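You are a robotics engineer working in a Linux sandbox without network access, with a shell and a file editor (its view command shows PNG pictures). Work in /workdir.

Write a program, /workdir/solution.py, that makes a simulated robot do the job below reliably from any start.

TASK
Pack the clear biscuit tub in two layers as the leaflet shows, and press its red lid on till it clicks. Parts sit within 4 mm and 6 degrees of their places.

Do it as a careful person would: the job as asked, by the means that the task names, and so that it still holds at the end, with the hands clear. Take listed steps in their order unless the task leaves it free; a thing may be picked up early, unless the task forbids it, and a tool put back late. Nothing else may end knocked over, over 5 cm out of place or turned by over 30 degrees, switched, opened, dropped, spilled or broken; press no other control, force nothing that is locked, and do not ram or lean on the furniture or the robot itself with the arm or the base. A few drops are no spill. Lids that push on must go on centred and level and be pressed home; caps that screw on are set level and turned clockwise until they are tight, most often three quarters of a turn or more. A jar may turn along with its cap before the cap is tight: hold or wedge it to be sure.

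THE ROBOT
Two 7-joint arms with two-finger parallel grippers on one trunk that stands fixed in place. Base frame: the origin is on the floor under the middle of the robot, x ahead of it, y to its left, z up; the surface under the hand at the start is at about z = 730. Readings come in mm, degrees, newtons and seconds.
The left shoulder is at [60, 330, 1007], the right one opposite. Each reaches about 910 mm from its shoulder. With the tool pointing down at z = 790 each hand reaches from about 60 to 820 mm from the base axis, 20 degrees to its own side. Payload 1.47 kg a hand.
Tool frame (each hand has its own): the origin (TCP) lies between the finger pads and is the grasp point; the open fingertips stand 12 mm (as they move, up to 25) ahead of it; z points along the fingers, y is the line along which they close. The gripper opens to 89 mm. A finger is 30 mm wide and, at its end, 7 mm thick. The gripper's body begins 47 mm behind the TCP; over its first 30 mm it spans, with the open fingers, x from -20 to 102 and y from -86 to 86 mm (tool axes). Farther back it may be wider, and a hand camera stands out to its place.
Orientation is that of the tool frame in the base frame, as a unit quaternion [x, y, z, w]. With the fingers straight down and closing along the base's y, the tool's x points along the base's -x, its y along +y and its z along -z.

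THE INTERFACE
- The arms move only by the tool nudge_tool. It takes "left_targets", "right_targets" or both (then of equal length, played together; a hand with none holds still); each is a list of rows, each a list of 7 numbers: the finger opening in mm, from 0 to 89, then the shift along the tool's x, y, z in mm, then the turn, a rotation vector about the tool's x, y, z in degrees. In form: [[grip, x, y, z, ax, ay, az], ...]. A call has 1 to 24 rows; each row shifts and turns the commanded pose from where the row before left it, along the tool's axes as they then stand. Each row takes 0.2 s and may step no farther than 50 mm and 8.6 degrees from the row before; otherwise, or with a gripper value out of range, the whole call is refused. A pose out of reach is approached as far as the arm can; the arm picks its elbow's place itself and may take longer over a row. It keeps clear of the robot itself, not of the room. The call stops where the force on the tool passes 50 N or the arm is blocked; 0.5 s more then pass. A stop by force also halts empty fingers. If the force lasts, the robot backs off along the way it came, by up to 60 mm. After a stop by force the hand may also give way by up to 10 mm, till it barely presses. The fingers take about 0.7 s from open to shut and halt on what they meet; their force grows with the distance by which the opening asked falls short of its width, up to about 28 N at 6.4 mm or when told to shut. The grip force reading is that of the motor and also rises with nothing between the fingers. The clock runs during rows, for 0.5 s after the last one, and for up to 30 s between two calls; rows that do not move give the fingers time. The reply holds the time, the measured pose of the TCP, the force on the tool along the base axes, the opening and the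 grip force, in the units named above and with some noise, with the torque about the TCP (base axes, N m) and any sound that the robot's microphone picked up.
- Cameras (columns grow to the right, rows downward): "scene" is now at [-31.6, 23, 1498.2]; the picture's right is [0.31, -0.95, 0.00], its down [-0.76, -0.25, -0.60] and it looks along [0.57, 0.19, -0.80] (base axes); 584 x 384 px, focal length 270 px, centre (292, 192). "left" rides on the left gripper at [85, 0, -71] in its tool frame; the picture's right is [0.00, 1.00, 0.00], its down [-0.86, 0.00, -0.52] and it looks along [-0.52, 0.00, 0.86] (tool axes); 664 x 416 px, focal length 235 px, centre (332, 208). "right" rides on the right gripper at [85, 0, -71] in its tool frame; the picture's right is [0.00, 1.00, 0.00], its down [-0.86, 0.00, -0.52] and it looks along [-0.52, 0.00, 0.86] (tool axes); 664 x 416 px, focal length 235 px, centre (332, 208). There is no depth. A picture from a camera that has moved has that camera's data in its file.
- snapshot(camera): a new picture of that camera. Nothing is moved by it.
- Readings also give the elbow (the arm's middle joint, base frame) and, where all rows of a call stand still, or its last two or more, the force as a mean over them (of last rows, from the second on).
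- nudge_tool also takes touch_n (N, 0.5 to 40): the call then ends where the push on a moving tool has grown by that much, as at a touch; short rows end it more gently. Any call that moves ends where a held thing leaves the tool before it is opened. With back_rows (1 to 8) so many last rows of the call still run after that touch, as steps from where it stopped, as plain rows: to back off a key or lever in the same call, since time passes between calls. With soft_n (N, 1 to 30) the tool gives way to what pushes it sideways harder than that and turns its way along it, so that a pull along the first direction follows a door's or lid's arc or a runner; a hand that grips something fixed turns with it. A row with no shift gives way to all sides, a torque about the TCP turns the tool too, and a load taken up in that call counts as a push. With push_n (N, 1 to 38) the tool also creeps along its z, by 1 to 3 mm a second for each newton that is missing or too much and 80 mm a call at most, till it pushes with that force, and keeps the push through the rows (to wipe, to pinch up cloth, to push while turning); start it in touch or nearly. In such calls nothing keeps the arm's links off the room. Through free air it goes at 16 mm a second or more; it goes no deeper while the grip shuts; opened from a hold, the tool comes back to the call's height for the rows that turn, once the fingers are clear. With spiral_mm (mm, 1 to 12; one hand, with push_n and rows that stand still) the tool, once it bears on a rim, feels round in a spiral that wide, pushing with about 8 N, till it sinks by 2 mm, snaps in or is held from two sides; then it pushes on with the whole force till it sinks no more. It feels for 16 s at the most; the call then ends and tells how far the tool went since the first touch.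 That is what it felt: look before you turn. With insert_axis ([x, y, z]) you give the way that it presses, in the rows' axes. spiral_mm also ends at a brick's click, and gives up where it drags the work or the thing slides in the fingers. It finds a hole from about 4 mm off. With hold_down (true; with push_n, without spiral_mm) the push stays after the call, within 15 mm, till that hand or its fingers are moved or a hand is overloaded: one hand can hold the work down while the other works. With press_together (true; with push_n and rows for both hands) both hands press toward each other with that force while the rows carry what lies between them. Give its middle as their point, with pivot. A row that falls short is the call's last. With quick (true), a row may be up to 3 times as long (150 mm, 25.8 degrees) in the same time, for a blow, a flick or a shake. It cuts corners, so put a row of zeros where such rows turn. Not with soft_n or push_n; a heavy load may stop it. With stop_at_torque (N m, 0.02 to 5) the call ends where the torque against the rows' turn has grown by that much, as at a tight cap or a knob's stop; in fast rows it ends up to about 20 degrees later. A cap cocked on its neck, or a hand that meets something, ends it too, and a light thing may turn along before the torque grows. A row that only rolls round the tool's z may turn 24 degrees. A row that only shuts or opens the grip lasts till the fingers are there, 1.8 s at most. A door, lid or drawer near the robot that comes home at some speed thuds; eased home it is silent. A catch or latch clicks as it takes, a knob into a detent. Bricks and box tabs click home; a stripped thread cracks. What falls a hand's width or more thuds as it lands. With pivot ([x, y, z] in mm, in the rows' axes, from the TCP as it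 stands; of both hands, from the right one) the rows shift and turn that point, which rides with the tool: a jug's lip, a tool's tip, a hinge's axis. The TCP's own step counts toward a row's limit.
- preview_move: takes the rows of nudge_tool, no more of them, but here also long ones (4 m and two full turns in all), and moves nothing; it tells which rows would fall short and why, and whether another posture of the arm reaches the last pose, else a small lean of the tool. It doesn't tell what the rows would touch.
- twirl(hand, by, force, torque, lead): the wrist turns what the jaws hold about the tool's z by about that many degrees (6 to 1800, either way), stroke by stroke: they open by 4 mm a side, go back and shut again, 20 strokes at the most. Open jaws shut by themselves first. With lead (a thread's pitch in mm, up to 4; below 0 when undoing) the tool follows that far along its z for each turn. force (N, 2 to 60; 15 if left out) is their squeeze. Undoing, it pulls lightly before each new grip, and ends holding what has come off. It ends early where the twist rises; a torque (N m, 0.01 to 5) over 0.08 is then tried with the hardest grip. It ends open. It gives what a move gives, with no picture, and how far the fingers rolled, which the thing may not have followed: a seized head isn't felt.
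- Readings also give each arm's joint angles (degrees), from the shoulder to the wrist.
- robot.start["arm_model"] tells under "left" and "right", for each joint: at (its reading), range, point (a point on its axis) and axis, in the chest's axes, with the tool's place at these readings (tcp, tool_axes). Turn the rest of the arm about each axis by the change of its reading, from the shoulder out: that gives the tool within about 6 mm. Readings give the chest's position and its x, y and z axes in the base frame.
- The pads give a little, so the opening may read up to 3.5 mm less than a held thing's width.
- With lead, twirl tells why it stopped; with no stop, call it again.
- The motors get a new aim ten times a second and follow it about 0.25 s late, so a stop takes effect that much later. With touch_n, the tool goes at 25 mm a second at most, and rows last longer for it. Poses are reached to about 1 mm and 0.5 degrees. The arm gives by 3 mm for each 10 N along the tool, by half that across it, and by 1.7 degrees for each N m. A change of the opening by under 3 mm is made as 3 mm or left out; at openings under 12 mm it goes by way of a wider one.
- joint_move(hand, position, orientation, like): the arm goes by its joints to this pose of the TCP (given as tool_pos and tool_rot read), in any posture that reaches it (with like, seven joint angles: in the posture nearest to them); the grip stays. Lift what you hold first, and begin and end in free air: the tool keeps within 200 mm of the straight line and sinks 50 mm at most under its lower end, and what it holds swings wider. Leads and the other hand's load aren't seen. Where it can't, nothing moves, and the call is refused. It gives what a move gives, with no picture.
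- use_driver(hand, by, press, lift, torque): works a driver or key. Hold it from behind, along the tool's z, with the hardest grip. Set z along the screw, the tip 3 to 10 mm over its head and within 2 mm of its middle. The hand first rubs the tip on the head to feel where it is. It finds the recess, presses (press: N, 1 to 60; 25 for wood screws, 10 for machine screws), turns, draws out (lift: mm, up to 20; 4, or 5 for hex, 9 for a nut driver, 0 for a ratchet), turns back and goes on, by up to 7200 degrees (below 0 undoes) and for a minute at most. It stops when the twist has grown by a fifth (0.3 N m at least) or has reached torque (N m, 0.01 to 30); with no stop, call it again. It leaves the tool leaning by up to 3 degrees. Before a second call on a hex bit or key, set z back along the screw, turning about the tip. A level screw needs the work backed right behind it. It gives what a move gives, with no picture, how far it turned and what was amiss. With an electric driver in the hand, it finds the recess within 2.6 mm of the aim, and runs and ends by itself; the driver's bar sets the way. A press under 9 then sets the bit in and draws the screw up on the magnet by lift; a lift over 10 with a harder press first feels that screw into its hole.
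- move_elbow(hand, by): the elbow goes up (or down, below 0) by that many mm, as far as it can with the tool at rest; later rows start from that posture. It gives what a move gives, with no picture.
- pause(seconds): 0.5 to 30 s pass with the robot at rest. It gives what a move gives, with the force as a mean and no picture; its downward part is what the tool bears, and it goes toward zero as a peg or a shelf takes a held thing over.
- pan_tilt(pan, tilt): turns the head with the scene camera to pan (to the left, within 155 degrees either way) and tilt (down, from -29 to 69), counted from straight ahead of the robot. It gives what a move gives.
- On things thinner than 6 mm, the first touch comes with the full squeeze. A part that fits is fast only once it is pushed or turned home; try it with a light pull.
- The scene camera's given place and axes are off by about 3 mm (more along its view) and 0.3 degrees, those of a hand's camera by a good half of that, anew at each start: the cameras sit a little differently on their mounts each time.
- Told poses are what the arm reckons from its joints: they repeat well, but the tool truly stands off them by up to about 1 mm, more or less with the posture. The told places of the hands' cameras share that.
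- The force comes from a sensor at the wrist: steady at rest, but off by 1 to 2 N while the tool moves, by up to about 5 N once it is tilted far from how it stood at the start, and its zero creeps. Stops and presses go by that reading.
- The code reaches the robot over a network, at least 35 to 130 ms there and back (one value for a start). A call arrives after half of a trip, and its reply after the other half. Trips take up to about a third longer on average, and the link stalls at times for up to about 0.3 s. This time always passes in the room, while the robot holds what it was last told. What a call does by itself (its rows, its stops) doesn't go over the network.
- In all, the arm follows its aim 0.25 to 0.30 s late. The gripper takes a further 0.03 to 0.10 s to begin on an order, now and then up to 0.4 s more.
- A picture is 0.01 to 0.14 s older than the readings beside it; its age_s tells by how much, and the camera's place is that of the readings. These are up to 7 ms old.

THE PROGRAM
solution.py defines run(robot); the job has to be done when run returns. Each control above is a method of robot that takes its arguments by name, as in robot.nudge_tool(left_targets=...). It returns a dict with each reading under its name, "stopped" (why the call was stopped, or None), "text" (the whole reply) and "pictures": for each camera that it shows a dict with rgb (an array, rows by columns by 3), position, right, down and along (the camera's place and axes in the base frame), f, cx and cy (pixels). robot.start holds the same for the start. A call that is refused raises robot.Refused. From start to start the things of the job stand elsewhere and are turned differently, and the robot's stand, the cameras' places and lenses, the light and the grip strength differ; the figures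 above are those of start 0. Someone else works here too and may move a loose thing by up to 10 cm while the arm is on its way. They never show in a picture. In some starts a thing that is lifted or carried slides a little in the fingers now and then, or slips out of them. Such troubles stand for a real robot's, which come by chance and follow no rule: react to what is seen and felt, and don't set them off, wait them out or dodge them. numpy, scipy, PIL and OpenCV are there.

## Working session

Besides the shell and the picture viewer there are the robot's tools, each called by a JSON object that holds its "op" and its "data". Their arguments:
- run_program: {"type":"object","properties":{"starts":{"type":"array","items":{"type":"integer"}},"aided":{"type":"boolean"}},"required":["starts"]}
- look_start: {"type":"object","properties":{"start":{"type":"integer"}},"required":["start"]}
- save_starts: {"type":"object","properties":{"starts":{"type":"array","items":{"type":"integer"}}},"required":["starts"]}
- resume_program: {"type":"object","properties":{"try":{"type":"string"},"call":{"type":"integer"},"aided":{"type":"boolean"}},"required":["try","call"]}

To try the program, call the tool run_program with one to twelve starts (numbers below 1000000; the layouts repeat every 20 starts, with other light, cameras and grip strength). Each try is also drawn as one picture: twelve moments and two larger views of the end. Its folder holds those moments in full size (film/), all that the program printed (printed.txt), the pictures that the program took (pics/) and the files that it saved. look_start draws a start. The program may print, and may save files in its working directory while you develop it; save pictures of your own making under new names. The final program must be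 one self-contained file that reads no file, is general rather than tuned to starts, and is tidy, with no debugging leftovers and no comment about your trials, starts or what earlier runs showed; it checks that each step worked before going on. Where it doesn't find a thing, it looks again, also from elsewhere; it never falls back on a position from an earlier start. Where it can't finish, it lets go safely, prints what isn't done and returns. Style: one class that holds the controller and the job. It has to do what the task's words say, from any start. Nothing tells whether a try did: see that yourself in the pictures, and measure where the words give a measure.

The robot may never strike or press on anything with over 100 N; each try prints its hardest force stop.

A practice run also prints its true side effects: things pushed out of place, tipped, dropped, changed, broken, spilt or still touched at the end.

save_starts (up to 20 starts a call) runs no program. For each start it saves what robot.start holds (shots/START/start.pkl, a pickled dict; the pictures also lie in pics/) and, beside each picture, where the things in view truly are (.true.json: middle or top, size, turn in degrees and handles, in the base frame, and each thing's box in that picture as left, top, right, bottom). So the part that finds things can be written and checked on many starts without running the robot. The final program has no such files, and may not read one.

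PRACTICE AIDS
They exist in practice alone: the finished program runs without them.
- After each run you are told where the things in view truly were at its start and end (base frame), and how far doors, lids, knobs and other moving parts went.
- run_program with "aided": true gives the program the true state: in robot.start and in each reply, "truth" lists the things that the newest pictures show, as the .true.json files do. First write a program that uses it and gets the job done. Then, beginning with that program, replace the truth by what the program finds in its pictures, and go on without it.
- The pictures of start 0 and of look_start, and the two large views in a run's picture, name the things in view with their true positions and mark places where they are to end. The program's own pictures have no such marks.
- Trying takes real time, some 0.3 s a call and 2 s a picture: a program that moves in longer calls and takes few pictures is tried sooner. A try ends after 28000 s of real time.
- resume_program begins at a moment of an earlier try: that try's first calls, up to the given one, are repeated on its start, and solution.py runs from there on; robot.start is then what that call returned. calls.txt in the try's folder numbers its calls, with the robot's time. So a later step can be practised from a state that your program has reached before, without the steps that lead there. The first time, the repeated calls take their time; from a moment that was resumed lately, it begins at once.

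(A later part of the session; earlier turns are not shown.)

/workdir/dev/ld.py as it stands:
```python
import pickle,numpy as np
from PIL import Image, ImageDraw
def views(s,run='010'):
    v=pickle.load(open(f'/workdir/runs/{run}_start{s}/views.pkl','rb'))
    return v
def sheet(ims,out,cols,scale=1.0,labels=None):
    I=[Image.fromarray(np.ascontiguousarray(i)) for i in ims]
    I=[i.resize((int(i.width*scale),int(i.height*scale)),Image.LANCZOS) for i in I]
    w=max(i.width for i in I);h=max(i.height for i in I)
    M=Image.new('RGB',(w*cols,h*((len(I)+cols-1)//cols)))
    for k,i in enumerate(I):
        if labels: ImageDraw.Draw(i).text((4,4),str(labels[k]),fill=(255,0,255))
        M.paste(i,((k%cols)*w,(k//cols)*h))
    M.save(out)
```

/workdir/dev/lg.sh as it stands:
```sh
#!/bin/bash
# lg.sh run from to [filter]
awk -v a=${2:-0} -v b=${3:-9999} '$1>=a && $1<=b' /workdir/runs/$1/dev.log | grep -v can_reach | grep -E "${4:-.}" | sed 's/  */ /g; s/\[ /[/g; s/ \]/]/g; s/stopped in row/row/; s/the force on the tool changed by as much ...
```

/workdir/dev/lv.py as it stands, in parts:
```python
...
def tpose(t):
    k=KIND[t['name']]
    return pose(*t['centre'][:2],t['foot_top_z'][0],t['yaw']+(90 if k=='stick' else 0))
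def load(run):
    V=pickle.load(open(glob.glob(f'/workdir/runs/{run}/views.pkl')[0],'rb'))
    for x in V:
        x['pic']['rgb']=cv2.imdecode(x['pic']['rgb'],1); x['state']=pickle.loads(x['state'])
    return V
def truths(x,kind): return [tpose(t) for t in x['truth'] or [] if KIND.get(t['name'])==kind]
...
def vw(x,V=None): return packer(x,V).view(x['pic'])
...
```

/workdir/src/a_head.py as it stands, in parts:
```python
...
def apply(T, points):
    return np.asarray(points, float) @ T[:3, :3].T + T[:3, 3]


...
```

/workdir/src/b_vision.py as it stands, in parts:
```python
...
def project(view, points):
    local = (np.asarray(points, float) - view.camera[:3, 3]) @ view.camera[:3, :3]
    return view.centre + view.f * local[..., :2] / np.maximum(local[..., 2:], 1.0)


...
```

{"op": "run_program", "data": {"starts": [11,12,14,15,16,17], "aided": true}}

```text
start 11: the program ran to its end; ended at 400 s after 260 calls; force stops 0; side effects: none; picture: runs/022_start11/film.png
truly, at the start (base frame, mm): biscuit tub middle [747.0, 185.0, 761.0], turned -95.0 degrees; well insert middle [574.0, 391.0, 744.0], turned -89.0 degrees; ribbed insert middle [761.0, 411.0, 741.0], turned -92.0 degrees; pineapple biscuit middle [644.0, 12.0, 745.0], turned 88.0 degrees; pineapple biscuit middle [642.0, -47.0, 745.0], turned 128.0 degrees; pineapple biscuit middle [640.0, -106.0, 745.0], turned 168.0 degrees; pineapple biscuit middle [585.0, 14.0, 745.0], turned -152.0 degrees; pineapple biscuit middle [583.0, -45.0, 745.0], turned -112.0 degrees; pineapple biscuit middle [581.0, -104.0, 745.0], turned -72.0 degrees; cheese stick middle [608.0, 249.0, 741.0], turned -86.0 degrees; cheese stick middle [608.0, 202.0, 741.0], turned -95.0 degrees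; cheese stick middle [607.0, 155.0, 741.0], turned -88.0 degrees; cheese stick middle [607.0, 108.0, 741.0], turned -97.0 degrees; tub lid middle [760.0, -55.0, 747.0], turned -90.0 degrees; cheese stick sheet middle [607.0, 178.0, 734.0], turned -91.0 degrees; measuring cup middle [509.0, 637.0, 750.0], turned -84.0 degrees
truly, at the end (base frame, mm): biscuit tub middle [748.0, 182.0, 761.0], turned -94.0 degrees; well insert middle [749.0, 184.0, 748.0], turned 86.0 degrees; ribbed insert middle [749.0, 182.0, 774.0], turned -94.0 degrees; tub lid middle [748.0, 182.0, 803.0], turned -94.0 degrees; measuring cup middle [509.0, 637.0, 750.0], turned -84.0 degrees; chilled dough roll middle [587.0, -545.0, 759.0], turned 90.0 degrees; saucer middle [587.0, -545.0, 736.0], turned 90.0 degrees; measuring cup middle [464.0, 733.0, 750.0], turned -96.0 degrees; six-sided end ring middle [585.0, -430.0, 738.0], turned -90.0 degrees; measuring cup middle [637.0, 635.0, 750.0], turned -90.0 degrees; measuring cup middle [592.0, 732.0, 750.0], turned -102.0 degrees; plunger knob middle [672.0, -430.0, 744.0], turned 90.0 degrees; barrel cap middle [650.0, -335.0, 737.0], turned 90.0 degrees; press stand middle [715.0, -610.0, 749.0], turned -90.0 degrees
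T 178 Trouble: the cheese stick isn't where it was.
The tub is packed and its lid has clicked.
calls 260 pics 72 real 516 robot 399.6 click True

start 12: the program ran to its end; ended at 375 s after 244 calls; force stops 0; side effects: none; picture: runs/022_start12/film.png
truly, at the start (base frame, mm): biscuit tub middle [734.0, 189.0, 761.0], turned -80.0 degrees; well insert middle [578.0, 434.0, 744.0], turned 107.0 degrees; ribbed insert middle [730.0, 403.0, 741.0], turned -95.0 degrees; pineapple biscuit middle [624.0, -27.0, 745.0], turned 92.0 degrees; pineapple biscuit middle [627.0, -86.0, 745.0], turned 132.0 degrees; pineapple biscuit middle [629.0, -145.0, 745.0], turned 172.0 degrees; pineapple biscuit middle [566.0, -29.0, 745.0], turned -148.0 degrees; pineapple biscuit middle [568.0, -88.0, 745.0], turned -108.0 degrees; pineapple biscuit middle [570.0, -147.0, 745.0], turned -68.0 degrees; cheese stick middle [576.0, 223.0, 741.0], turned -85.0 degrees; cheese stick middle [576.0, 176.0, 741.0], turned -94.0 degrees; cheese stick middle [576.0, 129.0, 741.0], turned -87.0 degrees; cheese stick middle [577.0, 82.0, 741.0], turned -96.0 degrees; tub lid middle [752.0, -44.0, 747.0], turned -93.0 degrees; biscuit sheet middle [597.0, -87.0, 734.0], turned -88.0 degrees; cheese stick sheet middle [576.0, 152.0, 734.0], turned -90.0 degrees
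truly, at the end (base frame, mm): biscuit tub middle [736.0, 188.0, 761.0], turned -80.0 degrees; well insert middle [737.0, 189.0, 748.0], turned 100.0 degrees; ribbed insert middle [737.0, 187.0, 774.0], turned 100.0 degrees; tub lid middle [737.0, 188.0, 803.0], turned -80.0 degrees; measuring cup middle [510.0, 637.0, 750.0], turned -84.0 degrees; chilled dough roll middle [587.0, -545.0, 759.0], turned 90.0 degrees; measuring cup middle [465.0, 733.0, 750.0], turned -96.0 degrees; saucer middle [587.0, -545.0, 736.0], turned 90.0 degrees; six-sided end ring middle [585.0, -430.0, 738.0], turned -90.0 degrees; measuring cup middle [637.0, 635.0, 750.0], turned -90.0 degrees; measuring cup middle [592.0, 732.0, 750.0], turned -102.0 degrees; plunger knob middle [672.0, -430.0, 744.0], turned 90.0 degrees; barrel cap middle [650.0, -335.0, 737.0], turned 90.0 degrees; press stand middle [715.0, -610.0, 749.0], turned -90.0 degrees
The tub is packed and its lid has clicked.
calls 244 pics 64 real 477 robot 375.3 click True

start 14: the program ran to its end; ended at 370 s after 229 calls; force stops 0; side effects: none; picture: runs/022_start14/film.png
truly, at the start (base frame, mm): biscuit tub middle [629.0, -7.0, 761.0], turned -78.0 degrees; well insert middle [494.0, 265.0, 744.0], turned -94.0 degrees; ribbed insert middle [633.0, 225.0, 741.0], turned -88.0 degrees; pineapple biscuit middle [547.0, -155.0, 745.0], turned 88.0 degrees; pineapple biscuit middle [545.0, -214.0, 745.0], turned 128.0 degrees; pineapple biscuit middle [543.0, -273.0, 745.0], turned 168.0 degrees; pineapple biscuit middle [488.0, -154.0, 745.0], turned -152.0 degrees; pineapple biscuit middle [486.0, -213.0, 745.0], turned -112.0 degrees; pineapple biscuit middle [485.0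, -272.0, 745.0], turned -72.0 degrees; cheese stick middle [486.0, 70.0, 741.0], turned -86.0 degrees; cheese stick middle [485.0, 23.0, 741.0], turned -95.0 degrees; cheese stick middle [485.0, -24.0, 741.0], turned -88.0 degrees; cheese stick middle [484.0, -71.0, 741.0], turned -97.0 degrees; tub lid middle [660.0, -205.0, 747.0], turned -90.0 degrees; cheese stick sheet middle [485.0, -1.0, 734.0], turned -91.0 degrees; biscuit sheet middle [516.0, -214.0, 734.0], turned -92.0 degrees
truly, at the end (base frame, mm): biscuit tub middle [630.0, -8.0, 761.0], turned -79.0 degrees; well insert middle [631.0, -8.0, 748.0], turned -79.0 degrees; ribbed insert middle [630.0, -9.0, 774.0], turned -78.0 degrees; cheese stick middle [620.0, 45.0, 773.0], turned -79.0 degrees; cheese stick middle [626.0, 13.0, 773.0], turned -79.0 degrees; cheese stick middle [635.0, -32.0, 775.0], turned -79.0 degrees; cheese stick middle [642.0, -64.0, 773.0], turned -78.0 degrees; tub lid middle [630.0, -8.0, 803.0], turned -79.0 degrees; measuring cup middle [409.0, 487.0, 750.0], turned -84.0 degrees; measuring cup middle [365.0, 583.0, 750.0], turned -96.0 degrees; measuring cup middle [492.0, 582.0, 750.0], turned -102.0 degrees; six-sided end ring middle [485.0, -580.0, 738.0], turned -90.0 degrees; measuring cup middle [537.0, 485.0, 750.0], turned -90.0 degrees; barrel cap middle [550.0, -485.0, 737.0], turned 90.0 degrees; chilled dough roll middle [487.0, -695.0, 759.0], turned 90.0 degrees; plunger knob middle [572.0, -580.0, 744.0], turned 90.0 degrees
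The tub is packed and its lid has clicked.
calls 229 pics 61 real 468 robot 370.3 click True

start 15: the program ran to its end; ended at 365 s after 234 calls; force stops 0; side effects: none; picture: runs/022_start15/film.png
truly, at the start (base frame, mm): biscuit tub middle [575.0, 63.0, 761.0], turned -86.0 degrees; well insert middle [443.0, 260.0, 744.0], turned -100.0 degrees; ribbed insert middle [591.0, 306.0, 741.0], turned -93.0 degrees; pineapple biscuit middle [475.0, -138.0, 745.0], turned 87.0 degrees; pineapple biscuit middle [472.0, -197.0, 745.0], turned 127.0 degrees; pineapple biscuit middle [469.0, -256.0, 745.0], turned 167.0 degrees; pineapple biscuit middle [416.0, -135.0, 745.0], turned -153.0 degrees; pineapple biscuit middle [413.0, -194.0, 745.0], turned -113.0 degrees; pineapple biscuit middle [410.0, -253.0, 745.0], turned -73.0 degrees; cheese stick middle [450.0, 93.0, 741.0], turned -87.0 degrees; cheese stick middle [448.0, 46.0, 741.0], turned -96.0 degrees; cheese stick middle [446.0, -1.0, 741.0], turned -89.0 degrees; cheese stick middle [444.0, -48.0, 741.0], turned -98.0 degrees; tub lid middle [596.0, -145.0, 747.0], turned -92.0 degrees; press barrel middle [600.0, -445.0, 780.0], turned 90.0 degrees; biscuit sheet middle [442.0, -196.0, 734.0], turned -93.0 degrees
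truly, at the end (base frame, mm): biscuit tub middle [575.0, 64.0, 761.0], turned -87.0 degrees; well insert middle [576.0, 63.0, 748.0], turned -86.0 degrees; ribbed insert middle [576.0, 64.0, 774.0], turned -86.0 degrees; cheese stick middle [573.0, 118.0, 773.0], turned -86.0 degrees; cheese stick middle [575.0, 86.0, 773.0], turned -87.0 degrees; cheese stick middle [580.0, 7.0, 775.0], turned -86.0 degrees; cheese stick middle [578.0, 41.0, 773.0], turned -86.0 degrees; tub lid middle [575.0, 64.0, 803.0], turned -87.0 degrees; measuring cup middle [359.0, 537.0, 750.0], turned -84.0 degrees; six-sided end ring middle [435.0, -530.0, 738.0], turned -90.0 degrees; measuring cup middle [487.0, 535.0, 750.0], turned -90.0 degrees; chilled dough roll middle [437.0, -645.0, 759.0], turned 90.0 degrees; measuring cup middle [442.0, 632.0, 750.0], turned -102.0 degrees; plunger knob middle [522.0, -530.0, 744.0], turned 90.0 degrees; measuring cup middle [315.0, 633.0, 750.0], turned -96.0 degrees; saucer middle [437.0, -645.0, 736.0], turned 90.0 degrees
The tub is packed and its lid has clicked.
calls 234 pics 61 real 469 robot 365.4 click True

start 16: the program ran to its end; ended at 361 s after 233 calls; force stops 0; side effects: none; picture: runs/022_start16/film.png
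truly, at the start (base frame, mm): biscuit tub middle [640.0, 84.0, 761.0], turned -97.0 degrees; well insert middle [483.0, 304.0, 744.0], turned -109.0 degrees; ribbed insert middle [644.0, 296.0, 741.0], turned -101.0 degrees; pineapple biscuit middle [545.0, -135.0, 745.0], turned 89.0 degrees; pineapple biscuit middle [543.0, -194.0, 745.0], turned 129.0 degrees; pineapple biscuit middle [542.0, -253.0, 745.0], turned 169.0 degrees; pineapple biscuit middle [486.0, -134.0, 745.0], turned -151.0 degrees; pineapple biscuit middle [485.0, -193.0, 745.0], turned -111.0 degrees; pineapple biscuit middle [483.0, -252.0, 745.0], turned -71.0 degrees; cheese stick middle [465.0, 156.0, 741.0], turned -82.0 degrees; cheese stick middle [467.0, 109.0, 741.0], turned -91.0 degrees; cheese stick middle [470.0, 62.0, 741.0], turned -84.0 degrees; cheese stick middle [473.0, 15.0, 741.0], turned -93.0 degrees; tub lid middle [658.0, -167.0, 747.0], turned -89.0 degrees; biscuit sheet middle [514.0, -194.0, 734.0], turned -91.0 degrees; cheese stick sheet middle [469.0, 85.0, 734.0], turned -87.0 degrees
truly, at the end (base frame, mm): biscuit tub middle [640.0, 83.0, 761.0], turned -97.0 degrees; well insert middle [641.0, 82.0, 748.0], turned -97.0 degrees; ribbed insert middle [640.0, 83.0, 774.0], turned 83.0 degrees; cheese stick middle [637.0, 59.0, 773.0], turned -97.0 degrees; cheese stick middle [645.0, 138.0, 773.0], turned -97.0 degrees; cheese stick middle [642.0, 105.0, 773.0], turned -96.0 degrees; cheese stick middle [633.0, 26.0, 773.0], turned -96.0 degrees; tub lid middle [640.0, 83.0, 803.0], turned -97.0 degrees; measuring cup middle [409.0, 537.0, 750.0], turned -84.0 degrees; measuring cup middle [365.0, 633.0, 750.0], turned -96.0 degrees; six-sided end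 ring middle [485.0, -530.0, 738.0], turned -90.0 degrees; measuring cup middle [537.0, 535.0, 750.0], turned -90.0 degrees; chilled dough roll middle [487.0, -645.0, 759.0], turned 90.0 degrees; measuring cup middle [492.0, 632.0, 750.0], turned -102.0 degrees; saucer middle [487.0, -645.0, 736.0], turned 90.0 degrees; plunger knob middle [572.0, -530.0, 744.0], turned 90.0 degrees
The tub is packed and its lid has clicked.
calls 233 pics 61 real 449 robot 361.2 click True

start 17: the program ran to its end; ended at 373 s after 240 calls; force stops 0; side effects: none; picture: runs/022_start17/film.png
truly, at the start (base frame, mm): biscuit tub middle [627.0, 125.0, 761.0], turned -75.0 degrees; well insert middle [513.0, 341.0, 744.0], turned -94.0 degrees; ribbed insert middle [652.0, 344.0, 741.0], turned -87.0 degrees; pineapple biscuit middle [532.0, -85.0, 745.0], turned 91.0 degrees; pineapple biscuit middle [533.0, -144.0, 745.0], turned 131.0 degrees; pineapple biscuit middle [534.0, -203.0, 745.0], turned 171.0 degrees; pineapple biscuit middle [473.0, -86.0, 745.0], turned -149.0 degrees; pineapple biscuit middle [474.0, -145.0, 745.0], turned -109.0 degrees; pineapple biscuit middle [476.0, -204.0, 745.0], turned -69.0 degrees; cheese stick middle [476.0, 206.0, 741.0], turned -88.0 degrees; cheese stick middle [473.0, 159.0, 741.0], turned -97.0 degrees; cheese stick middle [471.0, 112.0, 741.0], turned -90.0 degrees; cheese stick middle [468.0, 65.0, 741.0], turned -99.0 degrees; tub lid middle [660.0, -105.0, 747.0], turned -90.0 degrees; cheese stick sheet middle [472.0, 135.0, 734.0], turned -93.0 degrees; biscuit sheet middle [504.0, -145.0, 734.0], turned -89.0 degrees
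truly, at the end (base frame, mm): biscuit tub middle [627.0, 126.0, 761.0], turned -75.0 degrees; well insert middle [628.0, 125.0, 748.0], turned -74.0 degrees; ribbed insert middle [627.0, 125.0, 774.0], turned -74.0 degrees; cheese stick middle [613.0, 179.0, 773.0], turned -75.0 degrees; cheese stick middle [622.0, 146.0, 773.0], turned -74.0 degrees; cheese stick middle [635.0, 102.0, 773.0], turned -74.0 degrees; cheese stick middle [643.0, 71.0, 775.0], turned -74.0 degrees; tub lid middle [627.0, 126.0, 803.0], turned -75.0 degrees; measuring cup middle [410.0, 587.0, 750.0], turned -84.0 degrees; chilled dough roll middle [487.0, -595.0, 759.0], turned 90.0 degrees; six-sided end ring middle [485.0, -480.0, 738.0], turned -90.0 degrees; measuring cup middle [537.0, 585.0, 750.0], turned -90.0 degrees; saucer middle [487.0, -595.0, 736.0], turned 90.0 degrees; measuring cup middle [365.0, 683.0, 750.0], turned -96.0 degrees; measuring cup middle [492.0, 682.0, 750.0], turned -102.0 degrees; plunger knob middle [572.0, -480.0, 744.0], turned 90.0 degrees
The tub is packed and its lid has clicked.
calls 240 pics 62 real 466 robot 372.9 click True
```

```bash
cd /workdir; cat > dev/t_stk.py <<'E'
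exec(open('/workdir/dev/lv.py').read().split("if __name__")[0])
ims=[];lab=[]
for run in sys.argv[1:]:
  for run in sorted(glob.glob('/workdir/runs/'+run)):
    run=run.split('/')[-1]; V=load(run)
    X=[x for x in V if 'inspect' in x['where'] and x['state']['filled']['ribs']]
    if not X: continue
    x=X[-1]; R=truths(x,'ribs')[0]; v=vw(x)
    out=[]
    for t in x['truth']:
        if t['name']=='cheese stick':
            T=tpose(t); l=apply(np.linalg.inv(R),T[:3,3]); out.append('(%.1f %.1f z%d tilt %d)'%(l[0],l[1],t['centre'][2],t['tilt']))
            if t['tilt']>2 or len(ims)<2:
                c=project(v,T[:3,3]+(0,0,8)).astype(int); im=x['pic']['rgb'][max(c[1]-70,0):c[1]+70,c[0]-45:c[0]+45][::-1,::-1]; ims.append(cv2.resize(im,(270,420),interpolation=cv2.INTER_CUBIC)); lab.append('%s t%d'%(run[-7:],t['tilt']))
    print(run,' '.join(out))
sheet(ims,'/tmp/m.png',5,1,lab)
E
python3 dev/t_stk.py '022_*'; dev/lg.sh 022_start17 150 215 'choose|lower|see_held|fit ribs|fit stick 2|snap' | cut -c1-150 | head -60
```

```text
022_start11 (-55.1 -0.8 z773 tilt 0) (57.2 -1.0 z773 tilt 0) (-22.0 -0.5 z773 tilt 0) (24.1 -0.3 z773 tilt 0)
022_start12 (55.9 0.3 z773 tilt 0) (22.4 0.1 z773 tilt 0) (-24.3 0.2 z775 tilt 15) (-56.9 -0.1 z775 tilt 15)
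022_start14 (-55.1 0.5 z773 tilt 0) (-22.4 0.7 z773 tilt 0) (23.5 0.1 z775 tilt 15) (56.3 0.3 z773 tilt 0)
022_start15 (-54.1 -0.2 z773 tilt 0) (-23.0 0.6 z773 tilt 0) (57.1 0.0 z775 tilt 15) (23.0 -0.6 z773 tilt 0)
022_start16 (-24.2 0.1 z773 tilt 0) (54.2 1.6 z773 tilt 0) (22.1 0.7 z773 tilt 0) (-57.4 0.0 z773 tilt 0)
022_start17 (-54.8 1.2 z773 tilt 0) (-21.6 1.0 z773 tilt 0) (24.0 0.4 z773 tilt 0) (57.0 -0.7 z775 tilt 15)
152 snap 42 l [612. 178.7 826.] [105.4 -0.2 0.1]
152 fit ribs 1 [626.9 124.9 762.9] y-74.6 t0.0 sh 0.83/0.31 vis 0.63 dbt 0.34 ERR [-0.1 -0.1 -0.1] -0.6 tilt 0
153 choose_plan == stick [469.7 64.2 733.9] left w58 take [81. -0. 0.] put [105.4 -0. 0.] cost 0.9 q [-22 38 44 101 -31 55 -40]
155 snap 43 l [469.5 64.3 826.1] [81.2 -0.1 -0.2]
157 snap 44 l [468.1 65.3 785.2] [80.6 -0.2 -0.]
157 fit stick 2 [468. 65.9 734.] y170.6 t0.0 sh 0.79/0.75 vis 1.00 dbt 0.37 ERR [0. 0.9 0.] -0.4 tilt 0
157 fit stick 2 [468. 66. 734.] y170.6 t0.0 sh 0.79/0.75 vis 1.00 dbt 0.17 ERR [0. 1. -0.] -0.4 tilt 0
159 lower h 0.8 xy [-0.4 -0.1] F [0.8, 0.3, 0.4] M [-0.02, 0.12, 0.01]
162 snap 45 l [641.9 71.1 833.5] [105.1 -0.2 0.3]
162 see_held [-0.1 0. 27.9]
162 fit ribs 1 [627.2 124.5 763.] y-74.5 t0.0 sh 0.78/0.67 vis 0.60 dbt 0.20 ERR [0.2 -0.5 -0.] -0.5 tilt 0
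165 lower h 3.1 xy [0.1 -0.7] F [0.8, 0.3, 0.8] M [-0.02, 0.12, 0.01]
168 snap 46 l [642.1 69.7 826.4] [105.1 -0.3 -0.2]
168 fit ribs 1 [627.1 124.4 763.] y-74.4 t0.0 sh 0.80/0.68 vis 0.64 dbt 0.17 ERR [0.1 -0.6 0.] -0.4 tilt 0
169 choose_plan == stick [472.3 160.6 734.] left w58 take [82.8 0. -0.] put [105.6 -0. 0.] cost 0.9 q [-4 48 40 81 -33 62 -33]
171 snap 47 l [472.4 160.7 826.4] [83. -0.1 0.1]
173 snap 48 l [472.4 159.6 785.1] [83. -0.1 0.1]
173 fit stick 2 [473.1 158.9 735.] y172.9 t0.0 sh 0.89/0.87 vis 1.00 dbt 0.30 ERR [0.1 -0.1 1.] -0.1 tilt 0
173 fit stick 2 [473.2 159.5 734.] y172.9 t0.0 sh 0.89/0.87 vis 1.00 dbt 0.16 ERR [0.2 0.5 0.] -0.1 tilt 0
177 lower h 0.1 xy [0.3 0.7] F [0.7, 0.3, 0.2] M [-0.03, 0.12, 0.0]
180 snap 49 l [621.4 145.9 832.9] [105.1 0.1 0.1]
180 see_held [0. -0.1 28.8]
180 fit ribs 1 [626.9 125.3 762.9] y-74.6 t0.0 sh 1.00/1.00 vis 0.64 dbt 0.09 ERR [-0.1 0.3 -0.1] -0.6 tilt 0
183 lower h -1.4 xy [0.6 -0.5] F [0.6, 0.1, 0.4] M [0.0, 0.12, 0.01]
186 snap 50 l [621.4 147. 826.6] [105.8 -0.3 -0.1]
186 fit ribs 1 [626.9 125.1 762.9] y-74.4 t0.0 sh 0.89/0.75 vis 0.79 dbt 0.09 ERR [-0.1 0.1 -0.1] -0.4 tilt 0
187 choose_plan == stick [469.8 113.6 733.9] left w58 take [89.8 0. -0.] put [105.6 -0. 0.] cost 1.0 q [-16 40 42 96 -30 56 -37]
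189 snap 51 l [469.5 114.4 826.1] [89.9 -0.1 -0.2]
191 snap 52 l [470.6 112.2 785.7] [89.4 -0. 0.2]
191 fit stick 2 [470.6 112.3 734.3] y-0.1 t0.0 sh 0.82/0.78 vis 1.00 dbt 0.33 ERR [-0.4 0.3 0.3] -0.1 tilt 0
191 fit stick 2 [470.6 112.6 734.] y-0.1 t0.0 sh 0.82/0.78 vis 1.00 dbt 0.17 ERR [-0.4 0.6 0.] -0.1 tilt 0
193 lower h 0.4 xy [0.2 0.7] F [1.0, 0.5, 0.2] M [-0.05, 0.17, 0.01]
196 snap 53 l [633. 103.1 832.9] [105.5 -0.1 -0.1]
196 see_held [0. -0. 29.]
196 fit ribs 1 [627.3 124.8 763.] y-74.5 t0.0 sh 0.79/0.65 vis 0.66 dbt 0.18 ERR [0.3 -0.2 -0.] -0.5 tilt 0
200 lower h -1.8 xy [0.3 0.6] F [0.9, 0.3, 0.6] M [-0.03, 0.1, 0.01]
203 snap 54 l [633.7 102.8 827.] [106. -0.2 0.]
203 fit ribs 1 [627.2 124.7 763.] y-74.5 t0.0 sh 0.80/0.67 vis 0.67 dbt 0.16 ERR [0.2 -0.3 0.] -0.5 tilt 0
205 snap 55 l [626.7 124.9 848.9] [-0.1 -0.1 -0.]
205 fit ribs 1 [626.6 124.9 762.9] y-74.5 t0.0 sh 0.96/0.93 vis 1.00 dbt 0.11 ERR [-0.4 -0.1 -0.1] -0.5 tilt 0
207 choose_plan == lid [660.1 -104.1 730.] right w60 take [-0. 15. 0.] put [15.5 15. 0.] cost 2.6 q [-129 54 121 128 -44 88 -111]
209 snap 56 r [656.8 -103.7 827.3] [-0.1 14.9 0.3]
211 snap 57 r [655.7 -105.7 791.1] [-0.1 14.9 0.3]
213 lower h 0.8 xy [0.2 -0.] F [-0.4, -0.2, 0.0] M [0.02, -0.05, 0.02]
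```

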